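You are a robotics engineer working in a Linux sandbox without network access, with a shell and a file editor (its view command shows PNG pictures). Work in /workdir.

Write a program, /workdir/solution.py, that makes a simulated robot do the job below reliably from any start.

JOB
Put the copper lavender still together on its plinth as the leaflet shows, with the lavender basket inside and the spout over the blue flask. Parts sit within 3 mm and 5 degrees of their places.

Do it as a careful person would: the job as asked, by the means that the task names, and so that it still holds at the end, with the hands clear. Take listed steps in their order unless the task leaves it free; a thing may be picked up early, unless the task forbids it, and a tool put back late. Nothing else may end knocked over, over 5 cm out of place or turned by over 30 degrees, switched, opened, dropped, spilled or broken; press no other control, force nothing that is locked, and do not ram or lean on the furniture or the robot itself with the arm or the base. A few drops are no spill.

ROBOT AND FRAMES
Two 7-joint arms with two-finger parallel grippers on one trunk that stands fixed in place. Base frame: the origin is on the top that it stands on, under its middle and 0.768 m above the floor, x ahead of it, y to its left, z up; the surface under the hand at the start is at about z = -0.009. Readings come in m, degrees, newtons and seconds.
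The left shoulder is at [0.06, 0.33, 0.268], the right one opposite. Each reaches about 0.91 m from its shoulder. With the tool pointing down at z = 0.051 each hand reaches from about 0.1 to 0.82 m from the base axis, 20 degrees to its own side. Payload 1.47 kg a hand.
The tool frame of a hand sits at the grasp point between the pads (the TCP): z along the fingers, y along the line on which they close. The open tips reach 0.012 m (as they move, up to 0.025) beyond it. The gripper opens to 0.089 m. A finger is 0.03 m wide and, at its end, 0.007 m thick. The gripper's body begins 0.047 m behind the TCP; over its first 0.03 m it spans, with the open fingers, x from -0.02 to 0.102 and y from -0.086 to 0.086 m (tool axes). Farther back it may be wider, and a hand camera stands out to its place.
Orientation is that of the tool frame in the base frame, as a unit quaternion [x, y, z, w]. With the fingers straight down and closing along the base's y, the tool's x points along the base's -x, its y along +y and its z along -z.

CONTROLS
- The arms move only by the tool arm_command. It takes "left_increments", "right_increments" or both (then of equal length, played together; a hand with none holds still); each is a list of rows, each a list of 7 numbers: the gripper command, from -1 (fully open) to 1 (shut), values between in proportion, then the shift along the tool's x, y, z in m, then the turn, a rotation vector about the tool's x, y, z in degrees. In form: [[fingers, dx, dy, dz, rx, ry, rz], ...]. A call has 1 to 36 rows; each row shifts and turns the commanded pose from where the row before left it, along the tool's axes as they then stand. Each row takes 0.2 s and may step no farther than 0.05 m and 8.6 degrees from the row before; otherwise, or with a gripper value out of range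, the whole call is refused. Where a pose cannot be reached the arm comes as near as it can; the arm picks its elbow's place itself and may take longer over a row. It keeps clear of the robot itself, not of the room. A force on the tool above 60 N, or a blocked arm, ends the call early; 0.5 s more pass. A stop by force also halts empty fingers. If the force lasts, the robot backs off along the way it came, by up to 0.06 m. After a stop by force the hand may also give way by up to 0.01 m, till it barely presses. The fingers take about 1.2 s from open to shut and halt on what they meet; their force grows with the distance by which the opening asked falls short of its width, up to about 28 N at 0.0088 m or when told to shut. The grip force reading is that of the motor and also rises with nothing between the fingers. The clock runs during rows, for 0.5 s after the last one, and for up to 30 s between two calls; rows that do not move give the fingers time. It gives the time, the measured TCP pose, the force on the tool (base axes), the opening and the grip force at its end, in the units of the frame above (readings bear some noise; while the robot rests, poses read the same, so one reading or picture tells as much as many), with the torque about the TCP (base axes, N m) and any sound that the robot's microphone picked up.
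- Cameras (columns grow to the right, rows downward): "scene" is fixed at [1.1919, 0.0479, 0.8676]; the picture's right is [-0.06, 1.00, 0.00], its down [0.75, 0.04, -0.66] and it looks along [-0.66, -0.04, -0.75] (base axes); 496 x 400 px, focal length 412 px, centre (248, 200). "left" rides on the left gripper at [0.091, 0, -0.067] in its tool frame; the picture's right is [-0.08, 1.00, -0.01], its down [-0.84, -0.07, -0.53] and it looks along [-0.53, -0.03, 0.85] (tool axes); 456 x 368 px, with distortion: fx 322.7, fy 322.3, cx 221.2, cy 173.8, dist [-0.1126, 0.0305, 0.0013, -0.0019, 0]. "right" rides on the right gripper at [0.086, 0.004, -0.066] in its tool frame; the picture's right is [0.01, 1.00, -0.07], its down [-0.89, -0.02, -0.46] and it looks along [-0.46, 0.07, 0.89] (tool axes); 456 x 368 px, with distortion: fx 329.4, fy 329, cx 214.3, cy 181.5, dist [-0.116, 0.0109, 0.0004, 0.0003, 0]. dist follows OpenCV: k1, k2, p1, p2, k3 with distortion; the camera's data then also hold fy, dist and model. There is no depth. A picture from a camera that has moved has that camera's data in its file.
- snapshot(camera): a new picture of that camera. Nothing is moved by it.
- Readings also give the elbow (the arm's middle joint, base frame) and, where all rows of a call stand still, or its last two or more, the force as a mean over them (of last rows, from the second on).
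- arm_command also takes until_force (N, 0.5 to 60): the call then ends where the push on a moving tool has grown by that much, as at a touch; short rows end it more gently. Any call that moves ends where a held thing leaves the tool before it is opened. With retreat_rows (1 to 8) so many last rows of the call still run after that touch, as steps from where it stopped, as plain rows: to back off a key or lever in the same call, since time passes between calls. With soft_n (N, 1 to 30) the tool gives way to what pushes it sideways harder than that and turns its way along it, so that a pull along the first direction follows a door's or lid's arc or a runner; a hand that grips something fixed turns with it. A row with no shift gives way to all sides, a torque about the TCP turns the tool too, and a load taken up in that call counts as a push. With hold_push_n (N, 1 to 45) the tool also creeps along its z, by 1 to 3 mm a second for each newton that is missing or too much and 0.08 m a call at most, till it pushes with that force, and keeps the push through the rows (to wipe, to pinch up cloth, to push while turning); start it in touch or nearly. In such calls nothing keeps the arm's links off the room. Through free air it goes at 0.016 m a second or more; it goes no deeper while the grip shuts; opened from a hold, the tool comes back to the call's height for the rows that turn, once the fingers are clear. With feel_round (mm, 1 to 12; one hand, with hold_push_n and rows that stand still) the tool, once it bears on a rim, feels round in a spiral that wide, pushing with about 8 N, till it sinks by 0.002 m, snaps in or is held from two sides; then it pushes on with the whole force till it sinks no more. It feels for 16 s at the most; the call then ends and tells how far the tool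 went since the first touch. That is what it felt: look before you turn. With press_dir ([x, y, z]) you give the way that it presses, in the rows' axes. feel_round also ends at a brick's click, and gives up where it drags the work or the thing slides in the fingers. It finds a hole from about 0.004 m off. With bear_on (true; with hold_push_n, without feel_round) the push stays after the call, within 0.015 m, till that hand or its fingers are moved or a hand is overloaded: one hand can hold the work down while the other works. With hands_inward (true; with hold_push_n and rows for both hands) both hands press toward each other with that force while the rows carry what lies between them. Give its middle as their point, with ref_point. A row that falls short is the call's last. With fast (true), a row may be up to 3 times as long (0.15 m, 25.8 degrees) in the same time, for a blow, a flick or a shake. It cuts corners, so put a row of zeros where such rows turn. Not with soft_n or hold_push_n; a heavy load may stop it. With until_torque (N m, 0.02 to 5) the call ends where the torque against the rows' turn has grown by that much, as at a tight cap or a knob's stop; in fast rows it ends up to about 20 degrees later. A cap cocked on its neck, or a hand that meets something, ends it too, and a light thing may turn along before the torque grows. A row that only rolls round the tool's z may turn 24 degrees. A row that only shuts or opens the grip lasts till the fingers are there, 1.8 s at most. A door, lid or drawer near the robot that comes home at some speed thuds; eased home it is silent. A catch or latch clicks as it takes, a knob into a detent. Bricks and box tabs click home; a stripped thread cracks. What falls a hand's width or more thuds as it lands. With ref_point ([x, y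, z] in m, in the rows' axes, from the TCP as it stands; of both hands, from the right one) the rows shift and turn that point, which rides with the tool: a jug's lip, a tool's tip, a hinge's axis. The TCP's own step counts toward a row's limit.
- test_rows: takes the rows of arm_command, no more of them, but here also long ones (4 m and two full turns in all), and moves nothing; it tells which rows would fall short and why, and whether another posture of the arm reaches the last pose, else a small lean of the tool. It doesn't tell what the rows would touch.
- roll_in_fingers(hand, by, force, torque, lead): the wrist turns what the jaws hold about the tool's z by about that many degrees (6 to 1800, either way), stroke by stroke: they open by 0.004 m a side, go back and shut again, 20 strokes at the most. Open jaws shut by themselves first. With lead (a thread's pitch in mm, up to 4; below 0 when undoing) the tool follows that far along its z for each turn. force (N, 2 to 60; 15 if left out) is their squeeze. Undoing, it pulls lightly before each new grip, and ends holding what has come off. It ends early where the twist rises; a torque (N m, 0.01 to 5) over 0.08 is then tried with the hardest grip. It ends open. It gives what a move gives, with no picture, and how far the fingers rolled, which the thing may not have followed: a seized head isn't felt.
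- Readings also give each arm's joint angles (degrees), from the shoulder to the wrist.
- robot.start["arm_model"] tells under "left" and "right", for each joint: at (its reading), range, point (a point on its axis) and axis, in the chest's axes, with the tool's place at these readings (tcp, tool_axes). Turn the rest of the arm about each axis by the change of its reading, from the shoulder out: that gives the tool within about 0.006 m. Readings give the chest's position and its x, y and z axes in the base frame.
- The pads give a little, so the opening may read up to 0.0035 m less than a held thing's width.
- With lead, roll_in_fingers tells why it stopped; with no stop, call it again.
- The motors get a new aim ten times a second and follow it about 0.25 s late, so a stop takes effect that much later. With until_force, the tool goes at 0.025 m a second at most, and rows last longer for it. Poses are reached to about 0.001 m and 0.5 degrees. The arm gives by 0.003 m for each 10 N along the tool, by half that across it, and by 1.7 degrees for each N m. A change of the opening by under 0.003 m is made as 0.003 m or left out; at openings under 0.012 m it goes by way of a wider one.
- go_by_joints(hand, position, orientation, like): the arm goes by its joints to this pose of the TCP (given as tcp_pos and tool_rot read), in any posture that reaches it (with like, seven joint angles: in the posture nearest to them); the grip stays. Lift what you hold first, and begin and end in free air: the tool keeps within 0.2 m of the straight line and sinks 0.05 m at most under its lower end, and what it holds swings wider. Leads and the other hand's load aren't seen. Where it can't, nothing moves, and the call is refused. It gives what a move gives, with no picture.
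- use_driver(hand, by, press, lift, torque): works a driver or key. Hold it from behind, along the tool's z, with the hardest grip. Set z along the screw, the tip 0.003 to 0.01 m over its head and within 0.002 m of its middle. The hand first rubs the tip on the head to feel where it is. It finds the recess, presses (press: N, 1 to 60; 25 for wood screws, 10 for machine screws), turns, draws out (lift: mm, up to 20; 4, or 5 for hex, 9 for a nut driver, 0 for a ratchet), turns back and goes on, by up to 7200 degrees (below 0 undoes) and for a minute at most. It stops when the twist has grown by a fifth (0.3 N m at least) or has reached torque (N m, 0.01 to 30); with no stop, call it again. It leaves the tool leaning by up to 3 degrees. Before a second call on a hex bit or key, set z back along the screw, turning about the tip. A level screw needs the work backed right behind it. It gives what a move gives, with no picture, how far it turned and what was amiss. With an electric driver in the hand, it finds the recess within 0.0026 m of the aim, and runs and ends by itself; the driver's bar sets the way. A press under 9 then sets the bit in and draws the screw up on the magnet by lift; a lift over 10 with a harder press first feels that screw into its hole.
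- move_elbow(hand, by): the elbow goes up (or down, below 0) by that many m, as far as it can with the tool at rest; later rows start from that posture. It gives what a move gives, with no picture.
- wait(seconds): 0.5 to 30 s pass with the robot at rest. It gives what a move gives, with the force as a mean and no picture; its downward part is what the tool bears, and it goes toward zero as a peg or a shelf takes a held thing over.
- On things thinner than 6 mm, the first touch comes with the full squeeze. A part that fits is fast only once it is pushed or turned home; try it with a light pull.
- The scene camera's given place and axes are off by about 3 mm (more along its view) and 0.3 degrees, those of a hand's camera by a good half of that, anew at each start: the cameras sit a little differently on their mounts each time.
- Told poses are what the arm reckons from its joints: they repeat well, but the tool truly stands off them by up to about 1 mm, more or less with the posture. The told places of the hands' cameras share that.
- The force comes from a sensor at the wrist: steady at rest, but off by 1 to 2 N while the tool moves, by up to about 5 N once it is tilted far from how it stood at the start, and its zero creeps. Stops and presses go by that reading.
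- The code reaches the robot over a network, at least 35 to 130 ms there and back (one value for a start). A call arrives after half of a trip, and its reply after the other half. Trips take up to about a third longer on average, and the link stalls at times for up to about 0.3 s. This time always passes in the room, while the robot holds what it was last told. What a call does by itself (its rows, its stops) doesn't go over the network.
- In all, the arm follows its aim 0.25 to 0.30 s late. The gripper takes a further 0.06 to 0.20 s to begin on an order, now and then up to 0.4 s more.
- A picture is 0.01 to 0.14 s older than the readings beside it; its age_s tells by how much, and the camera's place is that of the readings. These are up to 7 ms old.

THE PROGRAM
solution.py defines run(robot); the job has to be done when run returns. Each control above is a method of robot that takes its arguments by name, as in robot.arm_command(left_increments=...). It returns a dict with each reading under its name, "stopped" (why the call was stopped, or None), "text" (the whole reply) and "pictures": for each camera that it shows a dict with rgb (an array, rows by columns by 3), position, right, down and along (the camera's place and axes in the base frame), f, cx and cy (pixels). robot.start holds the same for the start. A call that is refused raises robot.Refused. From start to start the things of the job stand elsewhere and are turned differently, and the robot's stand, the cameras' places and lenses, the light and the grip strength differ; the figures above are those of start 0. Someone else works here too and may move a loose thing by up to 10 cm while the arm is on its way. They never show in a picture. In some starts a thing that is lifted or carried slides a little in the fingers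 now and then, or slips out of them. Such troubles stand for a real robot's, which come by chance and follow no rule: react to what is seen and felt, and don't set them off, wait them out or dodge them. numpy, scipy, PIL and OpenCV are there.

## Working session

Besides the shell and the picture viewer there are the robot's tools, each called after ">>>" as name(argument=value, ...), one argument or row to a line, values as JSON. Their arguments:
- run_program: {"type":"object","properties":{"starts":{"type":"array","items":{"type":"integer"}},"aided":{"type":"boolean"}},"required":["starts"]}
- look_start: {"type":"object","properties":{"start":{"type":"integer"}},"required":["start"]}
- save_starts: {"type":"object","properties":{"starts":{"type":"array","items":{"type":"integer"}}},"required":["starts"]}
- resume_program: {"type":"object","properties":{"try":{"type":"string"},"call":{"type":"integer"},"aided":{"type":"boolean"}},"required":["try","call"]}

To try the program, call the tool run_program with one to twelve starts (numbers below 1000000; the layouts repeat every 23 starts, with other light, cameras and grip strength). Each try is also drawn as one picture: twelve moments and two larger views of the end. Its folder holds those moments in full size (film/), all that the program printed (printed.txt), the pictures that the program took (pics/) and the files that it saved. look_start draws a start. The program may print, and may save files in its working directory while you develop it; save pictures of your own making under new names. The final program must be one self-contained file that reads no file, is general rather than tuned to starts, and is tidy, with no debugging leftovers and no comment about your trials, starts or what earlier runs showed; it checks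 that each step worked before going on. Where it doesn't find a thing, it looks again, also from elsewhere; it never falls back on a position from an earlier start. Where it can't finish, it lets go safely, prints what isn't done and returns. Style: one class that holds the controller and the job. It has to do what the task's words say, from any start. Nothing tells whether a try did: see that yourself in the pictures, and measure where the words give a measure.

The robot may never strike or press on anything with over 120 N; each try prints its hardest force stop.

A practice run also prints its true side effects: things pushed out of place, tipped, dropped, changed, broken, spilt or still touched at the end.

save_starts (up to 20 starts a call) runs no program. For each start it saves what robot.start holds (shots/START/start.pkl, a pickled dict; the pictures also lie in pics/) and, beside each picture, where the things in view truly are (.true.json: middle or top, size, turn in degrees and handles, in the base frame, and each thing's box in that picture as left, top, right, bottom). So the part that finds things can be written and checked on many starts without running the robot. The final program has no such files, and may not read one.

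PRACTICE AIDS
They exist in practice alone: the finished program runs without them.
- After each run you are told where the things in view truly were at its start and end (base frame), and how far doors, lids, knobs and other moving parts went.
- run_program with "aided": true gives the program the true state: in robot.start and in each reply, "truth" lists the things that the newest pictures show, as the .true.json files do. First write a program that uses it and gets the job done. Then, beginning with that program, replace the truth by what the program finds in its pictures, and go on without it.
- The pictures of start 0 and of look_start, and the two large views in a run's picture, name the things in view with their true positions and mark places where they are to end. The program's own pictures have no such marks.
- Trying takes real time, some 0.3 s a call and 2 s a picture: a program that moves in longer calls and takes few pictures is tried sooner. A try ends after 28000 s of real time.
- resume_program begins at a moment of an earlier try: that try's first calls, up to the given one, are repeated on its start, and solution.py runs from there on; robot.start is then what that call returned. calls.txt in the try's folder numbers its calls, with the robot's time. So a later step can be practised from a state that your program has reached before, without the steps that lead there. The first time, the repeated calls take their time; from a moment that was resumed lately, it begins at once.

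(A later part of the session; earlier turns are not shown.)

```bash
cd /workdir && ls dev src && wc -l src/*.py && cat dev/build.py && sed -n 1,80p dev/dry.py
```

```text
dev:
acc.py
aid.py
b2.py
base.py
build.py
calib.pkl
calib.py
carve.py
collect.py
cy0.py
cy1.py
cy2.py
dig.py
drift.py
drops.py
dry.py
e1.py
e2.py
e3.py
e4.py
e5.py
e6.py
e7.py
e8.py
e9.py
ed.py
fin.py
g1.py
g2.py
g3.py
g4.py
g5.py
g6.py
hooks.py
judge.py
lab.py
lite.py
mont.py
moved.py
near.py
near2.py
paints.pkl
params.json
rep.py
replay.py
resume_tail.py
shifts.py
solution_022.py
solution_025.py
sv.py
t.py
t1.py
t10.py
t11.py
t12.py
t13.py
t14.py
t15.py
t16.py
t17.py
t18.py
t19.py
t2.py
t20.py
t21.py
t22.py
t23.py
t24.py
t3.py
t4.py
t5.py
t6.py
t7.py
t8.py
t9.py
tune.py
util.py

src:
00_head.py
10_shapes.py
20_pictures.py
30_arm.py
40_class.py
41_seeing.py
42_finding.py
43_track.py
45_job.py
    93 src/00_head.py
   410 src/10_shapes.py
   120 src/20_pictures.py
   150 src/30_arm.py
   539 src/40_class.py
   136 src/41_seeing.py
   191 src/42_finding.py
   236 src/43_track.py
   285 src/45_job.py
  2160 total
"""build.py [hooks] [RUN:VIEW code]: the last form starts from the logged state of a view and runs code with b"""
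import sys,glob,pickle
s=''.join(open(f).read() for f in sorted(glob.glob('/workdir/src/*.py')))
args=sys.argv[1:]
while args:
    a=args.pop(0)
    if ':' not in a: s+=open(f'/workdir/dev/{a}.py').read(); continue
    run,k=a.split(':'); f=open(f'/workdir/runs/{run}/views.pkl','rb')
    R=[pickle.load(f) for _ in range(int(k)+1)]; r=R[-1]
    st={q:r[q] for q in('poses','scale','fix','held','placed')}
    st['mounts']=[(x['camera'],{q:v for q,v in x['pic'].items() if q!='rgb'},x['reading']) for x in R[:2]]
    st['more']=r.get('more',{})
    st['model']=pickle.load(open('/workdir/shots/0/start.pkl','rb'))['arm_model']
    calls=[l.split()[0] for l in open(f'/workdir/runs/{run}/calls.txt') if 'snapshot' in l]
    print('resume at call',calls[int(k)],r['tag'])
    s+=f'''
def run(robot):
    st=_pk.loads({pickle.dumps(st)!r})
    robot.start.setdefault('arm_model',st['model'])
    b=StillBuilder(robot); b.poses,b.scale,b.mount_fix,b.placed=st['poses'],st['scale'],st['fix'],st['placed']
    b.held=st['held'] and SimpleNamespace(**st['held'])
    for h,p,r in st['mounts']:
        b.reading=r; b.mounts[h]=inverse(b.tool(h))@b.make_view(h,dict(p,rgb=np.zeros((9,9,3)))).told
    b.reading=robot.start
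    for h in HANDS: b.set_fingers(h,0 if b.held and b.held.hand==h else b.opening(h))
    vars(b).update(st['more']); b.survey=b.choose_parking
    {args.pop(0)}
'''
compile(s,'solution.py','exec'); open('/workdir/solution.py','w').write(s); print(len(s.splitlines()),'lines')
"""planning-only dry runs: python3 dry.py layouts|lying|shuffle from to"""
from lab import *
class Dry(StillBuilder):
    def setup(b,s):
        T={NAMES[k]:t for k,t in truth(s).items() if k in NAMES}
        b.reading=dict(b.reading); b.reading['stopped']=None; b.notes=[]; b.rows=0
        for h in HANDS: b.mounts[h]=inverse(b.tool(h))@b.make_view(h,b.reading['pictures'][h]).told
        b.poses={n:tpose(t) for n,t in T.items()}
        b.scale=np.array([T['station']['size'][0]/.316,T['station']['size'][2]/.0896])
        for n in PARTS:
            if n in b.poses and n!='pipe': b.poses[n][:3,3]=b.ground(b.in_station([b.poses[n][:3,3]]))[0]
        b.poses['pipe']=b.on_station(PIPE_REST)
        b.choose_parking()
        for h in HANDS: b.jump(h,b.parking[h])
        return b
    def jump(b,h,t):
        b.reading[h+'_tcp_pos']=t[:3,3].copy(); b.reading[h+'_tool_rot']=Rotation.from_matrix(t[:3,:3]).as_quat()
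        b.reading[h+'_joint angles']=solve(b.arms[h],[t])[0][0]
    def travel(b,h,t):
        r=b.route(h,t); b.rows+=len(r)
        if not len(r): b.notes.append(f'NOROUTE:{h}{np.int32(b.tool(h)[:3,3]*1000)}>{np.int32(t[:3,3]*1000)}')
        b.jump(h,t); b.rest(h)
    def rest(b,h): b.reading[h+'_gripper_width']=b.held.width if b.held and b.held.hand==h else (1-b.fingers[h])*FULL_OPENING/2
    def go_by_joints(b,*a): pass
    def snapshot(b,h): return SimpleNamespace(pose=b.tool(h)@b.mounts[h])
    def match(b,n,v,p,*a,**k): return SimpleNamespace(pose=p)
    def spun(b,n,v,p): return p,9
    def anchored(b,v): return v
    def inspect(b,n):
        V=b.close_views(n); d=[np.linalg.norm(v.pose[:3,3]-b.middle(n,b.poses[n])) for v in V]
        if min(d)>0.26: b.notes.append(f'FAR:{n}{np.round(d,2)}')
        p=b.poses[n]
        if n not in KEYED: b.poses[n]=p@turn("z", np.degrees(np.arctan2(p[2, 1], p[2, 0])))
        return True
    def pick(b,n,h,g):
        b.park(other_hand(h)); b.set_fingers(h,g.wide); p=b.poses[n]; b.travel(h,backed(p@g.tool,APPROACH)); b.set_fingers(h,0)
        b.held=SimpleNamespace(name=n,hand=h,width=g.width,grip=inverse(g.tool)); b.rest(h); b.jump(h,p@g.tool); w=b.way_out(h); b.jump(h,w[-1]); b.notes+=["back:"+n]*(len(w)>1)
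    def put(b,goal,sink):
        H=b.held; h=H.hand; b.travel(h,lifted(goal,sink+HOVER)@inverse(H.grip))
        b.poses[H.name]=b.tool(h)@H.grip
        if H.name=='pipe' and len(b.side_views((0,2)))<2: b.notes.append('NOSIDE')
        b.poses[H.name]=goal; b.held=None; b.set_fingers(h,H.width+RELEASE); b.rest(h); b.jump(h,backed(goal@inverse(H.grip),.05))
        if b.misfit(H.name)>1: b.notes.append(f'aside:{H.name}/{tilt_of(goal):.0f}')
        if 1<tilt_of(goal)<20: b.poses[H.name]=b.resting(H.name,turn('z',yaw_of(goal)),b.ground(b.in_station([b.middle(H.name,goal)])))[0]
    def hand_over(b,m,g):
        H=b.held; t=other_hand(H.hand); b.travel(H.hand,m@inverse(H.grip)); b.travel(t,backed(m@g.tool,.16)); b.jump(t,m@g.tool); b.set_fingers(t,0)
        b.held=SimpleNamespace(name='pipe',hand=t,width=g.width,grip=inverse(g.tool)); b.rest(t)
        b.notes.append(f'handover:{H.hand} gap {cKDTree(moved(b.tool(t),hand_skin(50))).query(moved(b.tool(H.hand),hand_skin(10)))[0].min():.3f}')
        b.jump(H.hand,backed(b.tool(H.hand),.18)); b.park(H.hand)
    def plan_move(b,n):
        p=super().plan_move(n)
        if p.cost>9: b.notes.append(f'{n}:{p.cost:.0f}')
        return p
    def do(b,n):
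        for k in range(7):
            if n in b.placed: return True
            try: b.advance(n)
            except Mishap as m: b.notes.append('MISHAP '+str(m)); break
        b.notes.append('FAIL:'+n); b.poses[n]=b.place_of(n); b.placed.append(n)
def dry(s): return Dry(SimpleNamespace(start=start(s))).setup(s)
def drop(b,n,rng,tilt,spread=0.05):
    """puts a part somewhere between its start and its place"""
    things=np.vstack([b.points_of(o,p) for o,p in b.poses.items() if o!=n]); tree=cKDTree(things[things[:,2]>b.poses['station'][2,3]+.003][:,:2])
    for _ in range(999):
        u=rng.random()**2; c=b.poses[n][:3,3]*(1-u)+u*b.place_of(n)[:3,3]+rng.normal(0,spread,3)
        if beyond(BOARD,b.in_station([c]))[0]>40: continue
        P=b.resting(n,turn('z',rng.uniform(0,360))@(turn('x',rng.choice([-90,90])) if n=='pipe' else turn('y',tilt)@turn('z',rng.uniform(70,290))),b.ground(b.in_station([c])))[0]
        q=b.points_of(n,P)
        if tree.query(q[:,:2])[0].min()>.003 and ball_gap(q,b.trunk).min()>0 and b.possible(n,P): return P
LIE={'burner':(148,90),'fire ring':(90,),'boiler':(90,115),'column':(85,),'basket':(90,115),'dome':(60,118),'flask':(90,),'cooling pot':(89,),'coil':(90,107),'pipe':(90,)}
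if __name__=='__main__':
    mode=sys.argv[1]
    for s in range(int(sys.argv[2]),int(sys.argv[3])):
        t0=time.time(); rng=np.random.default_rng(s)
        if mode=='lying':
            b=dry(s%23); names=sys.argv[4].split(',') if len(sys.argv)>4 else list(PARTS); n=names[s%len(names)]
            if n not in b.poses: continue
            for o in list(PARTS)[:list(PARTS).index(n)]: b.poses[o]=b.place_of(o); b.placed.append(o)
            b.poses[n]=P=drop(b,n,rng,rng.choice(LIE[n])); b.do(n); print(s,n,np.int32(P[:3,3]*1000),P[:3,2].round(1),*b.notes,f'{time.time()-t0:.0f}s',flush=True)
            continue
```

```bash
cd /workdir && cat src/45_job.py
```

```text
    # ------------------------------------------------------------ handling

    def aim_for(self, name):
        """A part's place, shifted halfway to where the parts that take it really stand."""
        def mouth(below):
            between = (self.poses[below] + self.place_of(below)) / 2
            return moved(between @ self.size_of(below), [0, 0, HEIGHT[below]])

        place, below = self.place_of(name), PARTS[name].on
        if name == "pipe":
            neck, cup = mouth("dome"), mouth("coil")
            yaw = np.degrees(np.arctan2(*(cup - neck)[1::-1]))
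            return frame([*(neck + cup)[:2] / 2, place[2, 3]]) @ turn("z", yaw)
        if below != "station":
            place[:2, 3] = mouth(below)[:2]
        return place

    def last_look(self, name, hand):
        """A part's pose as seen on the way in, unless it or a neighbour has just been moved."""
        self.rest(hand)
        view, pose = self.snapshot(hand), self.poses[name]
        match = self.match(name, [view], pose, doubt_of(0.05 if name == "pipe" else 3, 0.05, 0.01, 0.01),
                           slack=0.3 * MM if name == "pipe" else 1e-5)
        if match.quality < POOR_MATCH or np.linalg.norm((match.pose - pose)[:3, 3]) > 4 * MM:
            seen_twice, self.doubted = np.linalg.norm((self.doubted - pose)[:3, 3]) < 2 * MM, pose
            if not seen_twice:
                raise Mishap(f"the {name} does not look to be where it was")
            return pose
        if self.notice_moves(view) or self.notice_moves(self.snapshot("scene")):
            raise Mishap("a part is no longer where it was")
        return match.pose

    def take_hold(self, name, hand, grasp, pose):
        """Goes in from close by and closes the fingers on a part; gives the record of the hold."""
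        tool = pose @ grasp.tool
        if self.lower(hand, tool, 8, pace=0.005) > 3 * MM:
            self.shunned.append((hand, tool))
            raise Mishap(f"the hand met something on its way to the {name}")
        self.set_fingers(hand, 0)
        self.rest(hand)
        if abs(self.opening(hand) - grasp.width) > 4.5 * MM:
            self.shunned.append((hand, tool))
            self.let_go(hand, grasp.wide)
            raise Mishap(f"the fingers did not close on the {name} as they should")
        sunk = self.in_seat(name, pose) or (name == "pipe" and tilt_of(pose) < 35)
        depth = PARTS[name].sink * MM * sunk
        return SimpleNamespace(name=name, hand=hand, width=self.opening(hand), origin=pose, depth=depth,
                               taken=inverse(grasp.tool), grip=inverse(grasp.tool),
                               squarely=tilt_of(pose) < 1 and not self.held)

    def pick(self, name, hand, grasp):
        """Takes a part and lifts it clear."""
        self.park(other_hand(hand))
        self.set_fingers(hand, grasp.wide)
        self.travel(hand, backed(self.poses[name] @ grasp.tool, APPROACH))
        self.held = self.take_hold(name, hand, grasp, self.last_look(name, hand))
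        way = [lifted(self.tool(hand), self.held.depth + HOVER)] if self.held.depth else self.way_out(hand)
        self.drive(hand, way, pace=0.008)
        self.see_held()

    def hand_over(self, meeting, grasp):
        """Passes the load to the other hand, high above the work."""
        held, taker = self.held, other_hand(self.held.hand)
        self.travel(held.hand, meeting @ inverse(held.grip))
        self.set_fingers(taker, 0.05)
        self.travel(taker, backed(meeting @ grasp.tool, 0.16))
        self.rest(taker)
        self.see_held([self.snapshot(taker)])
        try:
            self.drive(taker, [backed(self.poses[held.name] @ grasp.tool, APPROACH)], pace=0.02)
            self.held = self.take_hold(held.name, taker, grasp, self.poses[held.name])
            self.held.origin, self.held.depth = self.on_station(PIPE_REST), PARTS["pipe"].sink * MM
            self.let_go(held.hand, 0.04)
        finally:
            free = other_hand(self.held.hand) if self.held else taker
            self.drive(free, [backed(self.tool(free), 0.13)], pace=0.02)
            self.park(free)

    def see_held(self, side_views=()):
        """Measures how the load sits in the fingers, and gives the hand's picture.

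        A pipe that this picture shows edge on is measured from the side views alone.
        """
        held = self.held
        self.rest(held.hand)
        tool, own_view = self.tool(held.hand), self.snapshot(held.hand)
        edge_on = held.name == "pipe" and abs(held.grip[1, 1]) > 0.9
        views = side_views if edge_on else [own_view, *side_views]
        play = ROLLING_PLAY if len(side_views) > 1 else FLAT_PLAY if edge_on else USUAL_PLAY
        best = self.match_held(views, play) if views else None
        held.seen = bool(best) and best.quality > POOR_MATCH
        if held.seen:
            held.grip = inverse(tool) @ best.pose
        self.poses[held.name] = tool @ held.grip
        return own_view

    def match_held(self, views, play):
        """The best match for the load, which has that much play in the fingers."""
        held, tool, best = self.held, self.tool(self.held.hand), None
        axes = np.kron(np.diag([MM, np.radians(1)]), tool[:3, :3]) * play
        axes[:3, 3:] = np.cross(axes[3:, 3:].T, self.middle(held.name, tool @ held.grip) - tool[:3, 3]).T
        for slide, pitch in SLIDES:
            guess = tool @ frame(-slide * MM * tool[2, :3]) @ turn("y", pitch) @ held.grip
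            match = self.match(held.name, views, guess, axes @ axes.T, slack=1e-5)
            if not best or match.quality > best.quality + 0.05:
                best = match
            if best.quality > FAIR_MATCH + 0.1:
                break
        sag = (tool @ held.taken - best.pose)[2, 3]
        if -6 * MM < sag < 1.5 * MM and views[-1].camera == held.hand:
            axes[2] *= 0.01
            best = self.match(held.name, views, lifted(best.pose, sag), axes @ axes.T, slack=1e-5)
        return best

    def lower(self, hand, tool, force, pace):
        """Feels its way to a pose; gives how far from it the tool is held up."""
        left = np.linalg.norm((self.tool(hand) - tool)[:3, 3])
        for _ in range(5):
            stopped = self.drive(hand, [tool], pace=pace, until_force=force)
            before, left = left, np.linalg.norm((self.tool(hand) - tool)[:3, 3])
            if not stopped or before - left < 0.7 * MM:
                break
        return left

    def put(self, goal, sink):
        """Sets the load down at a goal, which it enters by sink, and lets go once it bears."""
        held = self.held
        hand, overshoot = held.hand, (8 if sink else 16) * MM
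        leeway = (4.5 if sink > 8 * MM else 3.2 if sink else 7) * MM
        self.travel(hand, lifted(goal, sink + HOVER) @ inverse(held.grip))
        for attempt, nudge in enumerate(NUDGES):
            before, view, shift = held.grip, self.see_held(), np.r_[nudge, 0] * MM
            if angle_between(before, held.grip) > 4:
                self.straighten(goal, sink)
                view = self.see_held()
            if attempt in (1, 5) or held.name == "pipe" or not held.seen:
                rolled = held.name == "pipe" and (attempt or not held.squarely)
                hidden = held.name != "pipe" and not held.seen
                self.see_held(self.side_views((0, 2) if rolled else (2,) if hidden else (0,)))
            else:
                self.fit([view], {}, (2.5, 1.5, 1, 0.7), anchors=["station", *self.placed], slack=0.4 * MM)
                shift[:2] -= 0.5 * view.slack[:2]
            tool = frame(shift) @ goal @ inverse(held.grip)
            self.drive(hand, [lifted(tool, sink + 5 * MM)], pace=0.01)
            above = lifted(tool, min(sink + 5 * MM, 8 * MM))
            if (self.lower(hand, above, 5, pace=0.003) < 2.5 * MM
                    and 1.5 * MM < self.lower(hand, lifted(tool, -overshoot), 5, pace=0.002) < overshoot + leeway):
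                self.poses[held.name] = self.tool(hand) @ held.grip
                (self.seated.add if sink else self.seated.discard)(held.name)
                self.let_go(hand, held.width + RELEASE)
                return
            self.drive(hand, [lifted(tool, sink + HOVER)], pace=0.008)
        raise Mishap(f"the {held.name} did not go down into its seat")

    def straighten(self, goal, sink):
        """Turns the hand to make up for a load that has turned in it, if there is room for that."""
        held = self.held
        tools = [backed(goal @ inverse(held.grip), 3 * MM)]
        joints, (reached,) = solve(self.arms[held.hand], tools)
        gap = self.gaps(held.hand, tools, joints, held.width + RELEASE, self.surroundings(held.hand))[0]
        if not reached or gap < 2 * MM:
            raise Mishap(f"the {held.name} has turned in the fingers")
        self.travel(held.hand, lifted(goal, sink + HOVER) @ inverse(held.grip))

    def side_views(self, skews):
        """Pictures of the load from the free hand, across the fingers or so far askew to that."""
        tool, free = self.tool(self.held.hand), other_hand(self.held.hand)
        pose = tool @ self.held.grip
        target = self.middle(self.held.name, pose) - 0.01 * UP
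        axes, views = (pose if self.held.name == "pipe" else tool)[:3, :2], []
        for skew in skews:
            try:
                sights = unit(grid((-skew, skew), (-1, 1))) @ axes.T - 0.5 * UP
                views.append(self.look(target, 0.26, 30, [free], along=sights))
            except Mishap:
                if not self.held:
                    raise
        self.park(free)
        return [self.anchored(view) for view in views]

    def anchored(self, view):
        """The view with its camera shifted to where it shows the still as it is known to stand."""
        self.fit([view], {}, (6, 4, 2.5, 1.5, 1, 0.7), anchors=["station", *self.placed], slack=0.5 * MM)
        view.told = frame(view.slack) @ view.told
        return view

    def let_go(self, hand, opening):
        if self.held and self.held.hand == hand:
            self.held = None
        self.set_fingers(hand, opening)
        self.rest(hand)
        self.drive(hand, [backed(self.tool(hand), 0.05)], pace=0.012)

    def recover(self):
        """Puts back what is held and draws the hands back from whatever they are near."""
        try:
            if self.held:
                self.put(self.held.origin, self.held.depth)
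        except Mishap:
            if self.held:
                name, hand = self.held.name, self.held.hand
                self.held, self.shaken = None, True
                self.lose(name)
                self.lower(hand, lifted(self.tool(hand), -self.tool(hand)[2, 3]), 5, pace=0.004)
                self.let_go(hand, self.opening(hand) + RELEASE)
        self.note(self.robot.wait(seconds=1.5))
        for hand in HANDS:
            tool = backed(self.tool(hand), 0.04)
            joints, (reached,) = solve(self.arms[hand], [tool], self.joints(hand))
            if tool[2, 3] < 0.3 and reached and self.clearance(hand)([tool], joints)[0] > 0:
                self.drive(hand, [tool], pace=0.012)

    # ------------------------------------------------------------ the job

    def advance(self, name):
        """One step with the next part: ticks it off if it is in place, else moves it on."""
        strayed = name not in self.poses
        self.locate(name)
        if self.sits_well(name):
            self.placed.append(name)
            return
        if name in self.seated and self.misfit(name) > 1 and self.track_station(self.overview()):
            return
        for other in self.neighbours(name) if strayed else ():
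            if other in self.poses:
                self.inspect(other)
        if name in self.poses:
            self.move_on(name)

    def move_on(self, name):
        """Makes the next move with a part, or else with one that is on top of it or in the way."""
        later = list(PARTS)[list(PARTS).index(name) + 1:]
        on_top = [other for other in later if other in self.placed and name != "flask"
                  and (other == "pipe" or PARTS[other].place[0] == PARTS[name].place[0])]
        for other in [other for other in self.last_seen if other not in self.poses]:
            self.seek(other, widely=False)
        if on_top:
            name = on_top[-1]
            self.placed.remove(name)
        plan = self.plan_aside(name) if on_top else self.plan_move(name)
        if plan.cost == np.inf:
            plan = self.plan_clearing(name)
        self.pick(plan.name, plan.hand, plan.grasp)
        if plan.then:
            self.hand_over(plan.goal, plan.then.grasp)
            plan = plan.then
        self.put(plan.goal, plan.sink)
        self.seatings[plan.name] += plan.sink > 0

    def build(self):
        """Puts the parts on in the leaflet's order until all are seen to be in place."""
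        self.survey()
        steps = Counter()
        while len(self.placed) < len(PARTS) or self.shaken:
            name = next((name for name in PARTS if name not in self.placed), "last check")
            steps[name] += 1
            if steps[name] > 12:
                raise Mishap(f"too many tries were needed for the {name}")
            try:
                if self.shaken and self.placed:
                    self.check_still()
                else:
                    self.advance(name)
                    self.shaken = len(self.placed) == len(PARTS)
            except (Mishap, self.robot.Refused) as trouble:
                print(f"Trying again: {trouble}.")
                steps[name] += 2 * isinstance(trouble, NotFound)
                self.recover()

    def work(self):
        try:
            self.build()
        except (Mishap, self.robot.Refused) as trouble:
            missing = ", ".join(name for name in PARTS if name not in self.placed) or "the last check"
            print(f"Giving up: {trouble}. Not done: {missing}.")
            self.recover()
        for hand in HANDS if self.poses else ():
            try:
                self.park(hand)
            except Mishap as mishap:
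                print(f"Not parked: {mishap}.")


def run(robot):
    StillBuilder(robot).work()
```

```bash
cd /workdir && python3 dev/build.py && cd dev && export OMP_NUM_THREADS=1 && (timeout 540 python3 dry.py lying 0 30 > /tmp/dl.txt 2>&1 & timeout 540 python3 dry.py layouts 0 6 > /tmp/dy.txt 2>&1; wait); cat /tmp/dl.txt /tmp/dy.txt
```

```text
2160 lines
0 burner [495 -82  27] [1. 0. 0.] burner:14 aside:burner/12 25s
1 fire ring [ 229 -117   53] [0.7 0.7 0. ] aside:fire ring/0 14s
2 boiler [594 267  65] [ 0.5  0.7 -0.4] boiler:12 aside:boiler/0 8s
3 column [ 492 -149   33] [-0.9  0.4  0.1] column:12 back:column aside:column/0 15s
4 basket [711 210  40] [-0.6  0.6 -0.4] basket:15 aside:basket/115 basket:16 aside:basket/25 105s
5 dome [ 286 -177   55] [ 0.8  0.3 -0.5] dome:15 aside:dome/0 12s
6 flask [ 359 -246   25] [1.  0.3 0. ] aside:flask/0 15s
7 cooling pot [ 257 -263   38] [-0.3  0.9  0. ] aside:cooling pot/0 21s
8 coil [584 313  57] [-0.   1.  -0.3] coil:13 aside:coil/0 10s
9 pipe [578  -9  13] [-1.  -0.3  0. ] pipe:17 handover:left gap 0.034 NOROUTE:left[570  61 578]>[322 513 420] 16s
10 burner [506  -5  34] [0.6 0.8 0. ] burner:inf aside:flask/0 burner:inf MISHAP no way was found to take hold of the burner FAIL:burner 207s
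11 fire ring [ 418 -373   53] [-0.7  0.7  0. ] aside:fire ring/0 14s
12 boiler [426 361  67] [-0.9 -0.2 -0.4] boiler:20 aside:boiler/25 26s
13 column [164 -83  37] [0.9 0.5 0.1] aside:column/0 12s
14 basket [652  71  28] [ 0.7 -0.7  0. ] basket:15 aside:basket/0 19s
0 [] 956 38s
1 [] 1035 32s
2 [] 892 FAR:cooling pot[0.32 0.32 0.32] 39s
3 [] 987 back:cooling pot 42s
4 [] 1008 back:cooling pot 48s
5 [] 917 back:column back:cooling pot 45s
```

```bash
cd /workdir && cat src/40_class.py | sed -n 1,330p
```

```text
class StillBuilder:
    """Drives the robot and does the job."""

    def __init__(self, robot):
        self.robot = robot
        self.reading = robot.start
        chest = frame(self.reading["chest position"], np.array(self.reading["chest axes"]).T)
        self.arms = {hand: arm_from(robot.start["arm_model"][hand], chest, hand) for hand in HANDS}
        self.trunk = np.array(MAST + [(*arm.shoulder[:2], height, 0.079) for arm in self.arms.values()
                                      for height in np.arange(0, 0.3, 0.04)])
        self.fingers = dict.fromkeys(HANDS, -1.0)
        self.aims = {hand: self.tool(hand) for hand in HANDS}
        self.parking = {hand: waiting_pose(arm, 5) for hand, arm in self.arms.items()}
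        self.mount_fix = {camera: np.eye(4) for camera in (*HANDS, "scene")}
        self.mounts = {}
        self.casts = dict.fromkeys(self.mount_fix, np.array([0, -0.1, 4.8]))
        self.scale = np.ones(2)
        self.poses = {}
        self.last_seen = {}
        self.decoys = []
        self.placed = []
        self.seated = set()
        self.seatings = Counter()
        self.shunned = []
        self.chance = np.random.default_rng(0)
        self.doubted = np.eye(4)
        self.shaken = False
        self.held = None

    # ------------------------------------------------------------ controller

    def tool(self, hand):
        return frame(self.reading[hand + "_tcp_pos"],
                     Rotation.from_quat(self.reading[hand + "_tool_rot"]).as_matrix())

    def opening(self, hand):
        return self.reading[hand + "_gripper_width"]

    def joints(self, hand):
        return unflipped(np.array(self.reading[hand + "_joint angles"]))

    def force(self, hand):
        return np.array(self.reading[hand + "_contact_force"])

    def send(self, hand, rows, **options):
        """Plays rows of shifts and turns; tells whether they were stopped or fell short."""
        rows = [[self.fingers[hand], *map(float, row)] for row in rows]
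        for first in range(0, len(rows), 36):
            self.note(self.robot.arm_command(**{hand + "_increments": rows[first:first + 36]}, **options))
            if self.reading["stopped"] or "out of reach" in self.reading["text"]:
                return True
        return False

    def note(self, reading):
        """Takes in a reading, listening for falls and feeling whether the load is still there."""
        self.reading, held = reading, self.held
        self.shaken |= "thud" in reading["text"]
        if held and ("left the tool" in (reading["stopped"] or "")
                     or self.opening(held.hand) < 0.4 * held.width):
            self.poses[held.name] = self.tool(held.hand) @ held.grip
            self.lose(held.name)
            self.held, self.shaken = None, True
            raise Mishap(f"the {held.name} slipped out of the fingers")

    def drive(self, hand, tools, pace=0.04, **options):
        """Takes the tool through the poses, at most pace a row; tells whether it ended early.

        Rows go on from the pose last commanded, which the arm always misses by a little.
        """
        rows, here = [], self.tool(hand)
        if self.arrived(hand, self.aims[hand], 2 * MM, 0.7):
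            here = 0.25 * here + 0.75 * self.aims[hand]
        for there in tools:
            shift = there[:3, 3] - here[:3, 3]
            rotvec = Rotation.from_matrix(here[:3, :3].T @ there[:3, :3]).as_rotvec(degrees=True)
            count = int(max(np.linalg.norm(shift) / pace, np.linalg.norm(rotvec) / 8.4)) + 1
            for k in range(count):
                axes = here[:3, :3] @ Rotation.from_rotvec(rotvec * k / count, degrees=True).as_matrix()
                rows.append(np.r_[shift @ axes, rotvec] / count)
            here = there
        self.aims[hand] = here
        return self.send(hand, rows, **options)

    def rest(self, hand):
        """Stands still for a moment, while the fingers get to their opening."""
        self.send(hand, np.zeros((2, 6)))

    def set_fingers(self, hand, opening):
        self.fingers[hand] = float(np.clip(1 - 2 * opening / FULL_OPENING, -1, 1))

    def go_by_joints(self, hand, tool):
        """Leaves the way to a pose in free air to the robot, which ends in the planned posture."""
        self.aims[hand] = tool
        with suppress(self.robot.Refused):
            self.note(self.robot.go_by_joints(
                hand=hand, position=tool[:3, 3].tolist(),
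                orientation=Rotation.from_matrix(tool[:3, :3]).as_quat().tolist(),
                like=solve(self.arms[hand], [tool])[0][0].tolist()))

    def travel(self, hand, tool):
        """Takes a hand through free air to a pose, clear of all that is known."""
        for attempt in range(3):
            if attempt:
                self.swing_over(hand, tool if attempt == 1 else self.parking[hand])
            self.follow(hand, self.route(hand, tool))
            if self.arrived(hand, tool):
                return
            if "force" in (self.reading["stopped"] or ""):
                self.shaken = True
                break
        self.shunned.append((hand, tool))
        raise Mishap(f"the {hand} hand did not get to its pose")

    def follow(self, hand, tools):
        """Drives along a way, pausing to right the arm before it twists or sags towards anything."""
        arm, gaps_at = self.arms[hand], self.clearance(hand)
        while len(tools):
            postures = [self.joints(hand)]
            for tool in tools:
                postures.append(solve(arm, [tool], postures[-1])[0][0])
            drifted, planned = np.array(postures[1:]), solve(arm, tools)[0]
            sagging = gaps_at(tools, drifted) < gaps_at(tools, planned) - 3 * MM
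            twisting = np.abs(drifted - planned)[:, 2] > TWISTED + 15
            count = max(np.argmax([*(sagging | twisting), True]), 2)
            if self.drive(hand, tools[:count], pace=0.049):
                return
            self.right_arm(hand, gaps_at)
            tools = tools[count:]

    def swing_over(self, hand, tool):
        """Takes a hand up and across to above a pose, into the posture that the plans count on."""
        arm = self.arms[hand]
        height = ABOVE_ALL + (0.12 if self.held and self.held.hand == hand else 0)
        up = self.raised(hand, self.tool(hand), self.joints(hand), height)[0]
        over = self.raised(hand, tool, solve(arm, [tool])[0][0], height)[0]
        self.drive(hand, self.route(hand, up) if self.poses else [up])
        if min(self.tool(hand)[2, 3], over[2, 3]) > height - 0.03 or not self.poses:
            self.go_by_joints(hand, over)

    def right_arm(self, hand, gaps_at):
        """Untwists the upper arm where there is room for that, or else lifts the elbow."""
        arm, tool = self.arms[hand], self.tool(hand)
        postures = np.linspace(self.joints(hand), solve(arm, [tool])[0][0], 7)
        tools, points, _ = forward(arm, postures)
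        stray = np.linalg.norm((tools - tool)[:, :3, 3], axis=1)
        if (np.ptp(postures[:, 2]) > TWISTED and stray.max() < 0.08 and stray[-1] < 2 * MM
                and gaps_at(tools, postures).min() > 0.016 and np.ptp(self.intrusion(tools)) < 0.02):
            self.go_by_joints(hand, tool)
        elif points[-1, 3, 2] - points[0, 3, 2] > 0.01:
            with suppress(self.robot.Refused):
                self.note(self.robot.move_elbow(hand=hand, by=0.3))

    def bad_record(self, hand, tools):
        """A cost for poses like those at which this hand has already failed."""
        cost = np.zeros(len(tools))
        for failed in (tool for culprit, tool in self.shunned if culprit == hand):
            cost += 4 * ((np.linalg.norm(tools[:, :3, 3] - failed[:3, 3], axis=1) < 0.1)
                         & (np.sum(tools[:, :3, :3] * failed[:3, :3], (1, 2)) > 2.7))
        return cost

    def arrived(self, hand, tool, shift=4 * MM, angle=2):
        here = self.tool(hand)
        return np.linalg.norm((here - tool)[:3, 3]) < shift and angle_between(here, tool) < angle

    def park(self, hand):
        if not self.arrived(hand, self.parking[hand]):
            self.travel(hand, self.parking[hand])
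            if abs(self.reading[hand + "_joint angles"][2]) > 15:
                self.go_by_joints(hand, self.parking[hand])

    def snapshot(self, camera):
        return self.make_view(camera, self.robot.snapshot(camera=camera)["pictures"][camera])

    # ------------------------------------------------------------ planning

    def points_of(self, name, pose):
        return moved(pose @ self.size_of(name), SKINS[name][0])

    def on_station(self, place):
        """The upright pose at a place given in the station's nominal mm."""
        return self.poses["station"] @ frame(moved(self.size_of("station"), place))

    def resting(self, name, attitude, spots):
        """The poses of a thing that is turned that way and rests on each of the spots."""
        foot = [*self.middle(name, attitude)[:2], self.points_of(name, attitude)[:, 2].min()]
        poses = np.tile(attitude, (len(spots), 1, 1))
        poses[:, :3, 3] = np.reshape(spots, (-1, 3)) - foot
        return poses

    def table_height(self):
        return self.on_station(BOARD.low)[2, 3]

    def in_station(self, points):
        return moved(inverse(self.poses["station"] @ self.size_of("station")), points)

    def intrusion(self, tools):
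        """How deep each pose takes a hand into the space round the board, where other things stand."""
        reach = 0.1 if self.held else 0.02
        corners = np.array([(0, 0.05, reach), (0, -0.05, reach), (0.12, 0, -0.05), (0, 0, -0.12),
                            (0, 0, -0.25)])
        points = corners @ tools[:, :3, :3].transpose(0, 2, 1) + tools[:, None, :3, 3]
        tallest = np.interp(beyond(BOARD, self.in_station(points)), (35, 60, 120), (0, 0.19, 0.28))
        return np.maximum(tallest - points[..., 2] + [0, 0, 0, 0.05, 0.06], 0).max(1)

    def surroundings(self, hand, without=None, alone=False):
        """What a hand has to keep clear of: the things as points and the robot as balls.

        With alone, the other arm is taken to be parked.
        """
        skipped = (without, self.held and self.held.name)
        points = np.vstack([self.points_of(name, pose) for name, pose in self.poses.items()
                            if name not in skipped])
        other = other_hand(hand)
        tool = self.parking[other] if alone else self.tool(other)
        joints = solve(self.arms[other], [tool])[0] if alone else self.joints(other)
        balls = np.vstack([self.trunk, arm_balls(self.arms[other], joints)[0] + [0, 0, 0, ARMS_APART],
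                           [*moved(tool, (0.02, 0, -0.07)), 0.11 + ARMS_APART]])
        tree = cKDTree(points)
        return SimpleNamespace(tree=tree, balls=balls, housing=housing_gaps(self.arms[hand], tree))

    def choose_parking(self):
        """Lets the arms wait as far aside as their shoulders can turn beside the leaflet."""
        for hand, arm in self.arms.items():
            free = SWINGS[self.surroundings(hand).housing > 0.013]
            self.parking[hand] = waiting_pose(arm, free.max(initial=-5))

    def gaps(self, hand, tools, joints, opening, around, load=None, far=0.04):
        """For each pose, how far the hand, its load and the arm are from anything, up to far."""
        tools = np.asarray(tools)
        points = hand_skin(round(opening / MM))
        if load is not None:
            points = np.vstack([points, load])
        points = points @ tools[:, :3, :3].transpose(0, 2, 1) + tools[:, None, :3, 3]
        links = arm_balls(self.arms[hand], joints)
        centres, radii = links[..., :3], links[..., 3]
        swings = np.atleast_2d(joints)[:, 0] * self.arms[hand].mirror[0]
        link_gaps = around.tree.query(centres, distance_upper_bound=0.16)[0] - radii
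        return np.min(np.broadcast_arrays(
            far, around.tree.query(points, distance_upper_bound=far)[0].min(1),
            points[..., 2].min(1) - self.table_height(),
            ball_gap(points[:, ::5], around.balls).min(1) / 2,
            2 * np.interp(swings, SWINGS, around.housing, left=far),
            link_gaps[:, 1:4].min(1) + 0.03, link_gaps[:, 4:].min(1) / 2,
            (ball_gap(centres, around.balls) - radii)[:, 8:].min(1) / 2), axis=0)

    def raised(self, hand, tool, joints, height, aside=(0, 0)):
        """The pose and joints nearest to these with the TCP at least that high, and so far aside."""
        if tool[2, 3] >= height and not any(aside):
            return tool, joints
        arm, shift = self.arms[hand], np.r_[aside, max(height - tool[2, 3], 0)]
        inward = unit((arm.shoulder - tool[:3, 3]) * [1, 1, 0])
        tools = [frame(shift + inward * pull) @ tool for pull in sorted(np.arange(-0.2, 0.3, 0.02), key=abs)]
        solved, reached = solve(arm, tools, joints)
        best = np.argmin(np.where(reached, strain(solved) + 0.3 * np.arange(len(tools)), np.inf))
        return (tools[best], solved[best]) if reached[best] else (tool, joints)

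    def leg(self, hand, start, end):
        """Poses a row apart between two (pose, joints), on a straight line if the arm can."""
        arm, (here, first), (there, last) = self.arms[hand], start, end
        pace, spin = (0.03, 7.0) if self.held else (0.042, 8.0)
        curve_poses = forward(arm, np.linspace(first, last, 9))[0]
        turned = sum(map(angle_between, curve_poses, curve_poses[1:]))
        count = int(max(np.linalg.norm((there - here)[:3, 3]) / pace, turned / spin)) + 1
        joints = np.linspace(first, last, count + 1)[1:]
        tools = forward(arm, joints)[0]
        tools[-1] = there
        straight = tools.copy()
        straight[:, :3, 3] = np.linspace(here[:3, 3], there[:3, 3], count + 1)[1:]
        solved, reached = solve(arm, straight, joints)
        return (straight, solved) if reached.all() else (tools, joints)

    def ways(self, hand, start, end):
        """Poses and joints along ways between two (pose, joints): low ones first, then detours."""
        ends = np.array([start[0], end[0]])
        lowest = ends[:, 2, 3].min()
        shapes = [(height, (0, 0), (0, 0)) for height in np.arange(lowest, lowest + 0.45, 0.035)]
        for height in np.linspace(lowest, 0.5, 90):
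            backwards = -ends[:, :2, 2] * np.clip(height - ends[:, 2:3, 3], 0, 0.3)
            slanted, scattered = self.chance.integers(2, size=(2, 2, 1))
            shapes.append((height, *self.chance.normal(slanted * backwards, scattered * 0.06)))
        for height, first, last in shapes:
            stops = [start, self.raised(hand, *start, height, first), self.raised(hand, *end, height, last), end]
            legs = [self.leg(hand, a, b) for a, b in zip(stops, stops[1:]) if a[0] is not b[0]]
            yield [np.concatenate([[origin], *column]) for origin, column in zip(start, zip(*legs))]

    def clearance(self, hand):
        """A function that gives the gaps at rows of poses and joints, for a hand as it is now."""
        around, load = self.surroundings(hand), None
        opening = max(self.opening(hand), (1 - self.fingers[hand]) * FULL_OPENING / 2)
        if self.held and self.held.hand == hand:
            load = self.points_of(self.held.name, self.held.grip)[::3]
        return lambda tools, joints: self.gaps(hand, tools, joints, opening, around, load, 0.025)

    def route(self, hand, tool):
        """The poses along the lowest clear way to a pose; none if there is no such way."""
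        (joints,), (reached,) = solve(self.arms[hand], [tool])
        if not reached:
            return []
        gaps_at, ends = self.clearance(hand), np.array([self.tool(hand), tool])
        end_gaps = gaps_at(ends, [self.joints(hand), joints])
        pardon = max(2 * MM - end_gaps[0], 0)

        def room(tools, postures):
            """The gap at each pose as a share of the gap wanted, which is less near a tight end."""
            from_ends = np.linalg.norm(tools[:, None, :3, 3] - ends[:, :3, 3], axis=2)
            wanted = np.clip(np.min(0.8 * end_gaps + 0.12 * from_ends, 1), 0.002, 0.022)
            granted = np.max(self.intrusion(ends) * (from_ends < 0.2), 1) + 0.02
            gaps = gaps_at(tools, postures) + pardon * np.maximum(1 - from_ends[:, 0] / 0.1, 0)
            return np.minimum(gaps / wanted, 1) - 3 * (self.intrusion(tools) - granted).clip(0, 0.12), gaps

        best = (0.35, [])
        for count, way in enumerate(self.ways(hand, (ends[0], self.joints(hand)), (tool, joints))):
            shares, gaps = room(*way)
            tight = np.flatnonzero(gaps[:-1] + gaps[1:] < 0.045)
            if shares.min() > best[0] and len(tight):
                between = [np.concatenate(np.linspace(row[tight], row[tight + 1], 5)[1:-1]) for row in way]
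                shares = np.r_[shares, room(*between)[0]]
            best = max(best, (shares.min(), way[0][1:]), key=lambda option: option[0])
            if best[0] > 0.995 - 0.0025 * count:
                break
        return best[1]

    def way_out(self, hand):
        """The poses by which a load leaves its spot: straight up, or backwards from under something."""
        tool, gaps_at = self.tool(hand), self.clearance(hand)
        clear = lifted(tool, 8 * MM)
        ways = [np.linspace(clear, end, 9)[1:] for end in (lifted(clear, APPROACH), backed(clear, APPROACH))]
        up, back = (gaps_at(way, solve(self.arms[hand], way)[0]).min() for way in ways)
        return [clear, ways[1][-1]] if up < 6 * MM and back > up + MM else [lifted(tool, 0.03)]
```

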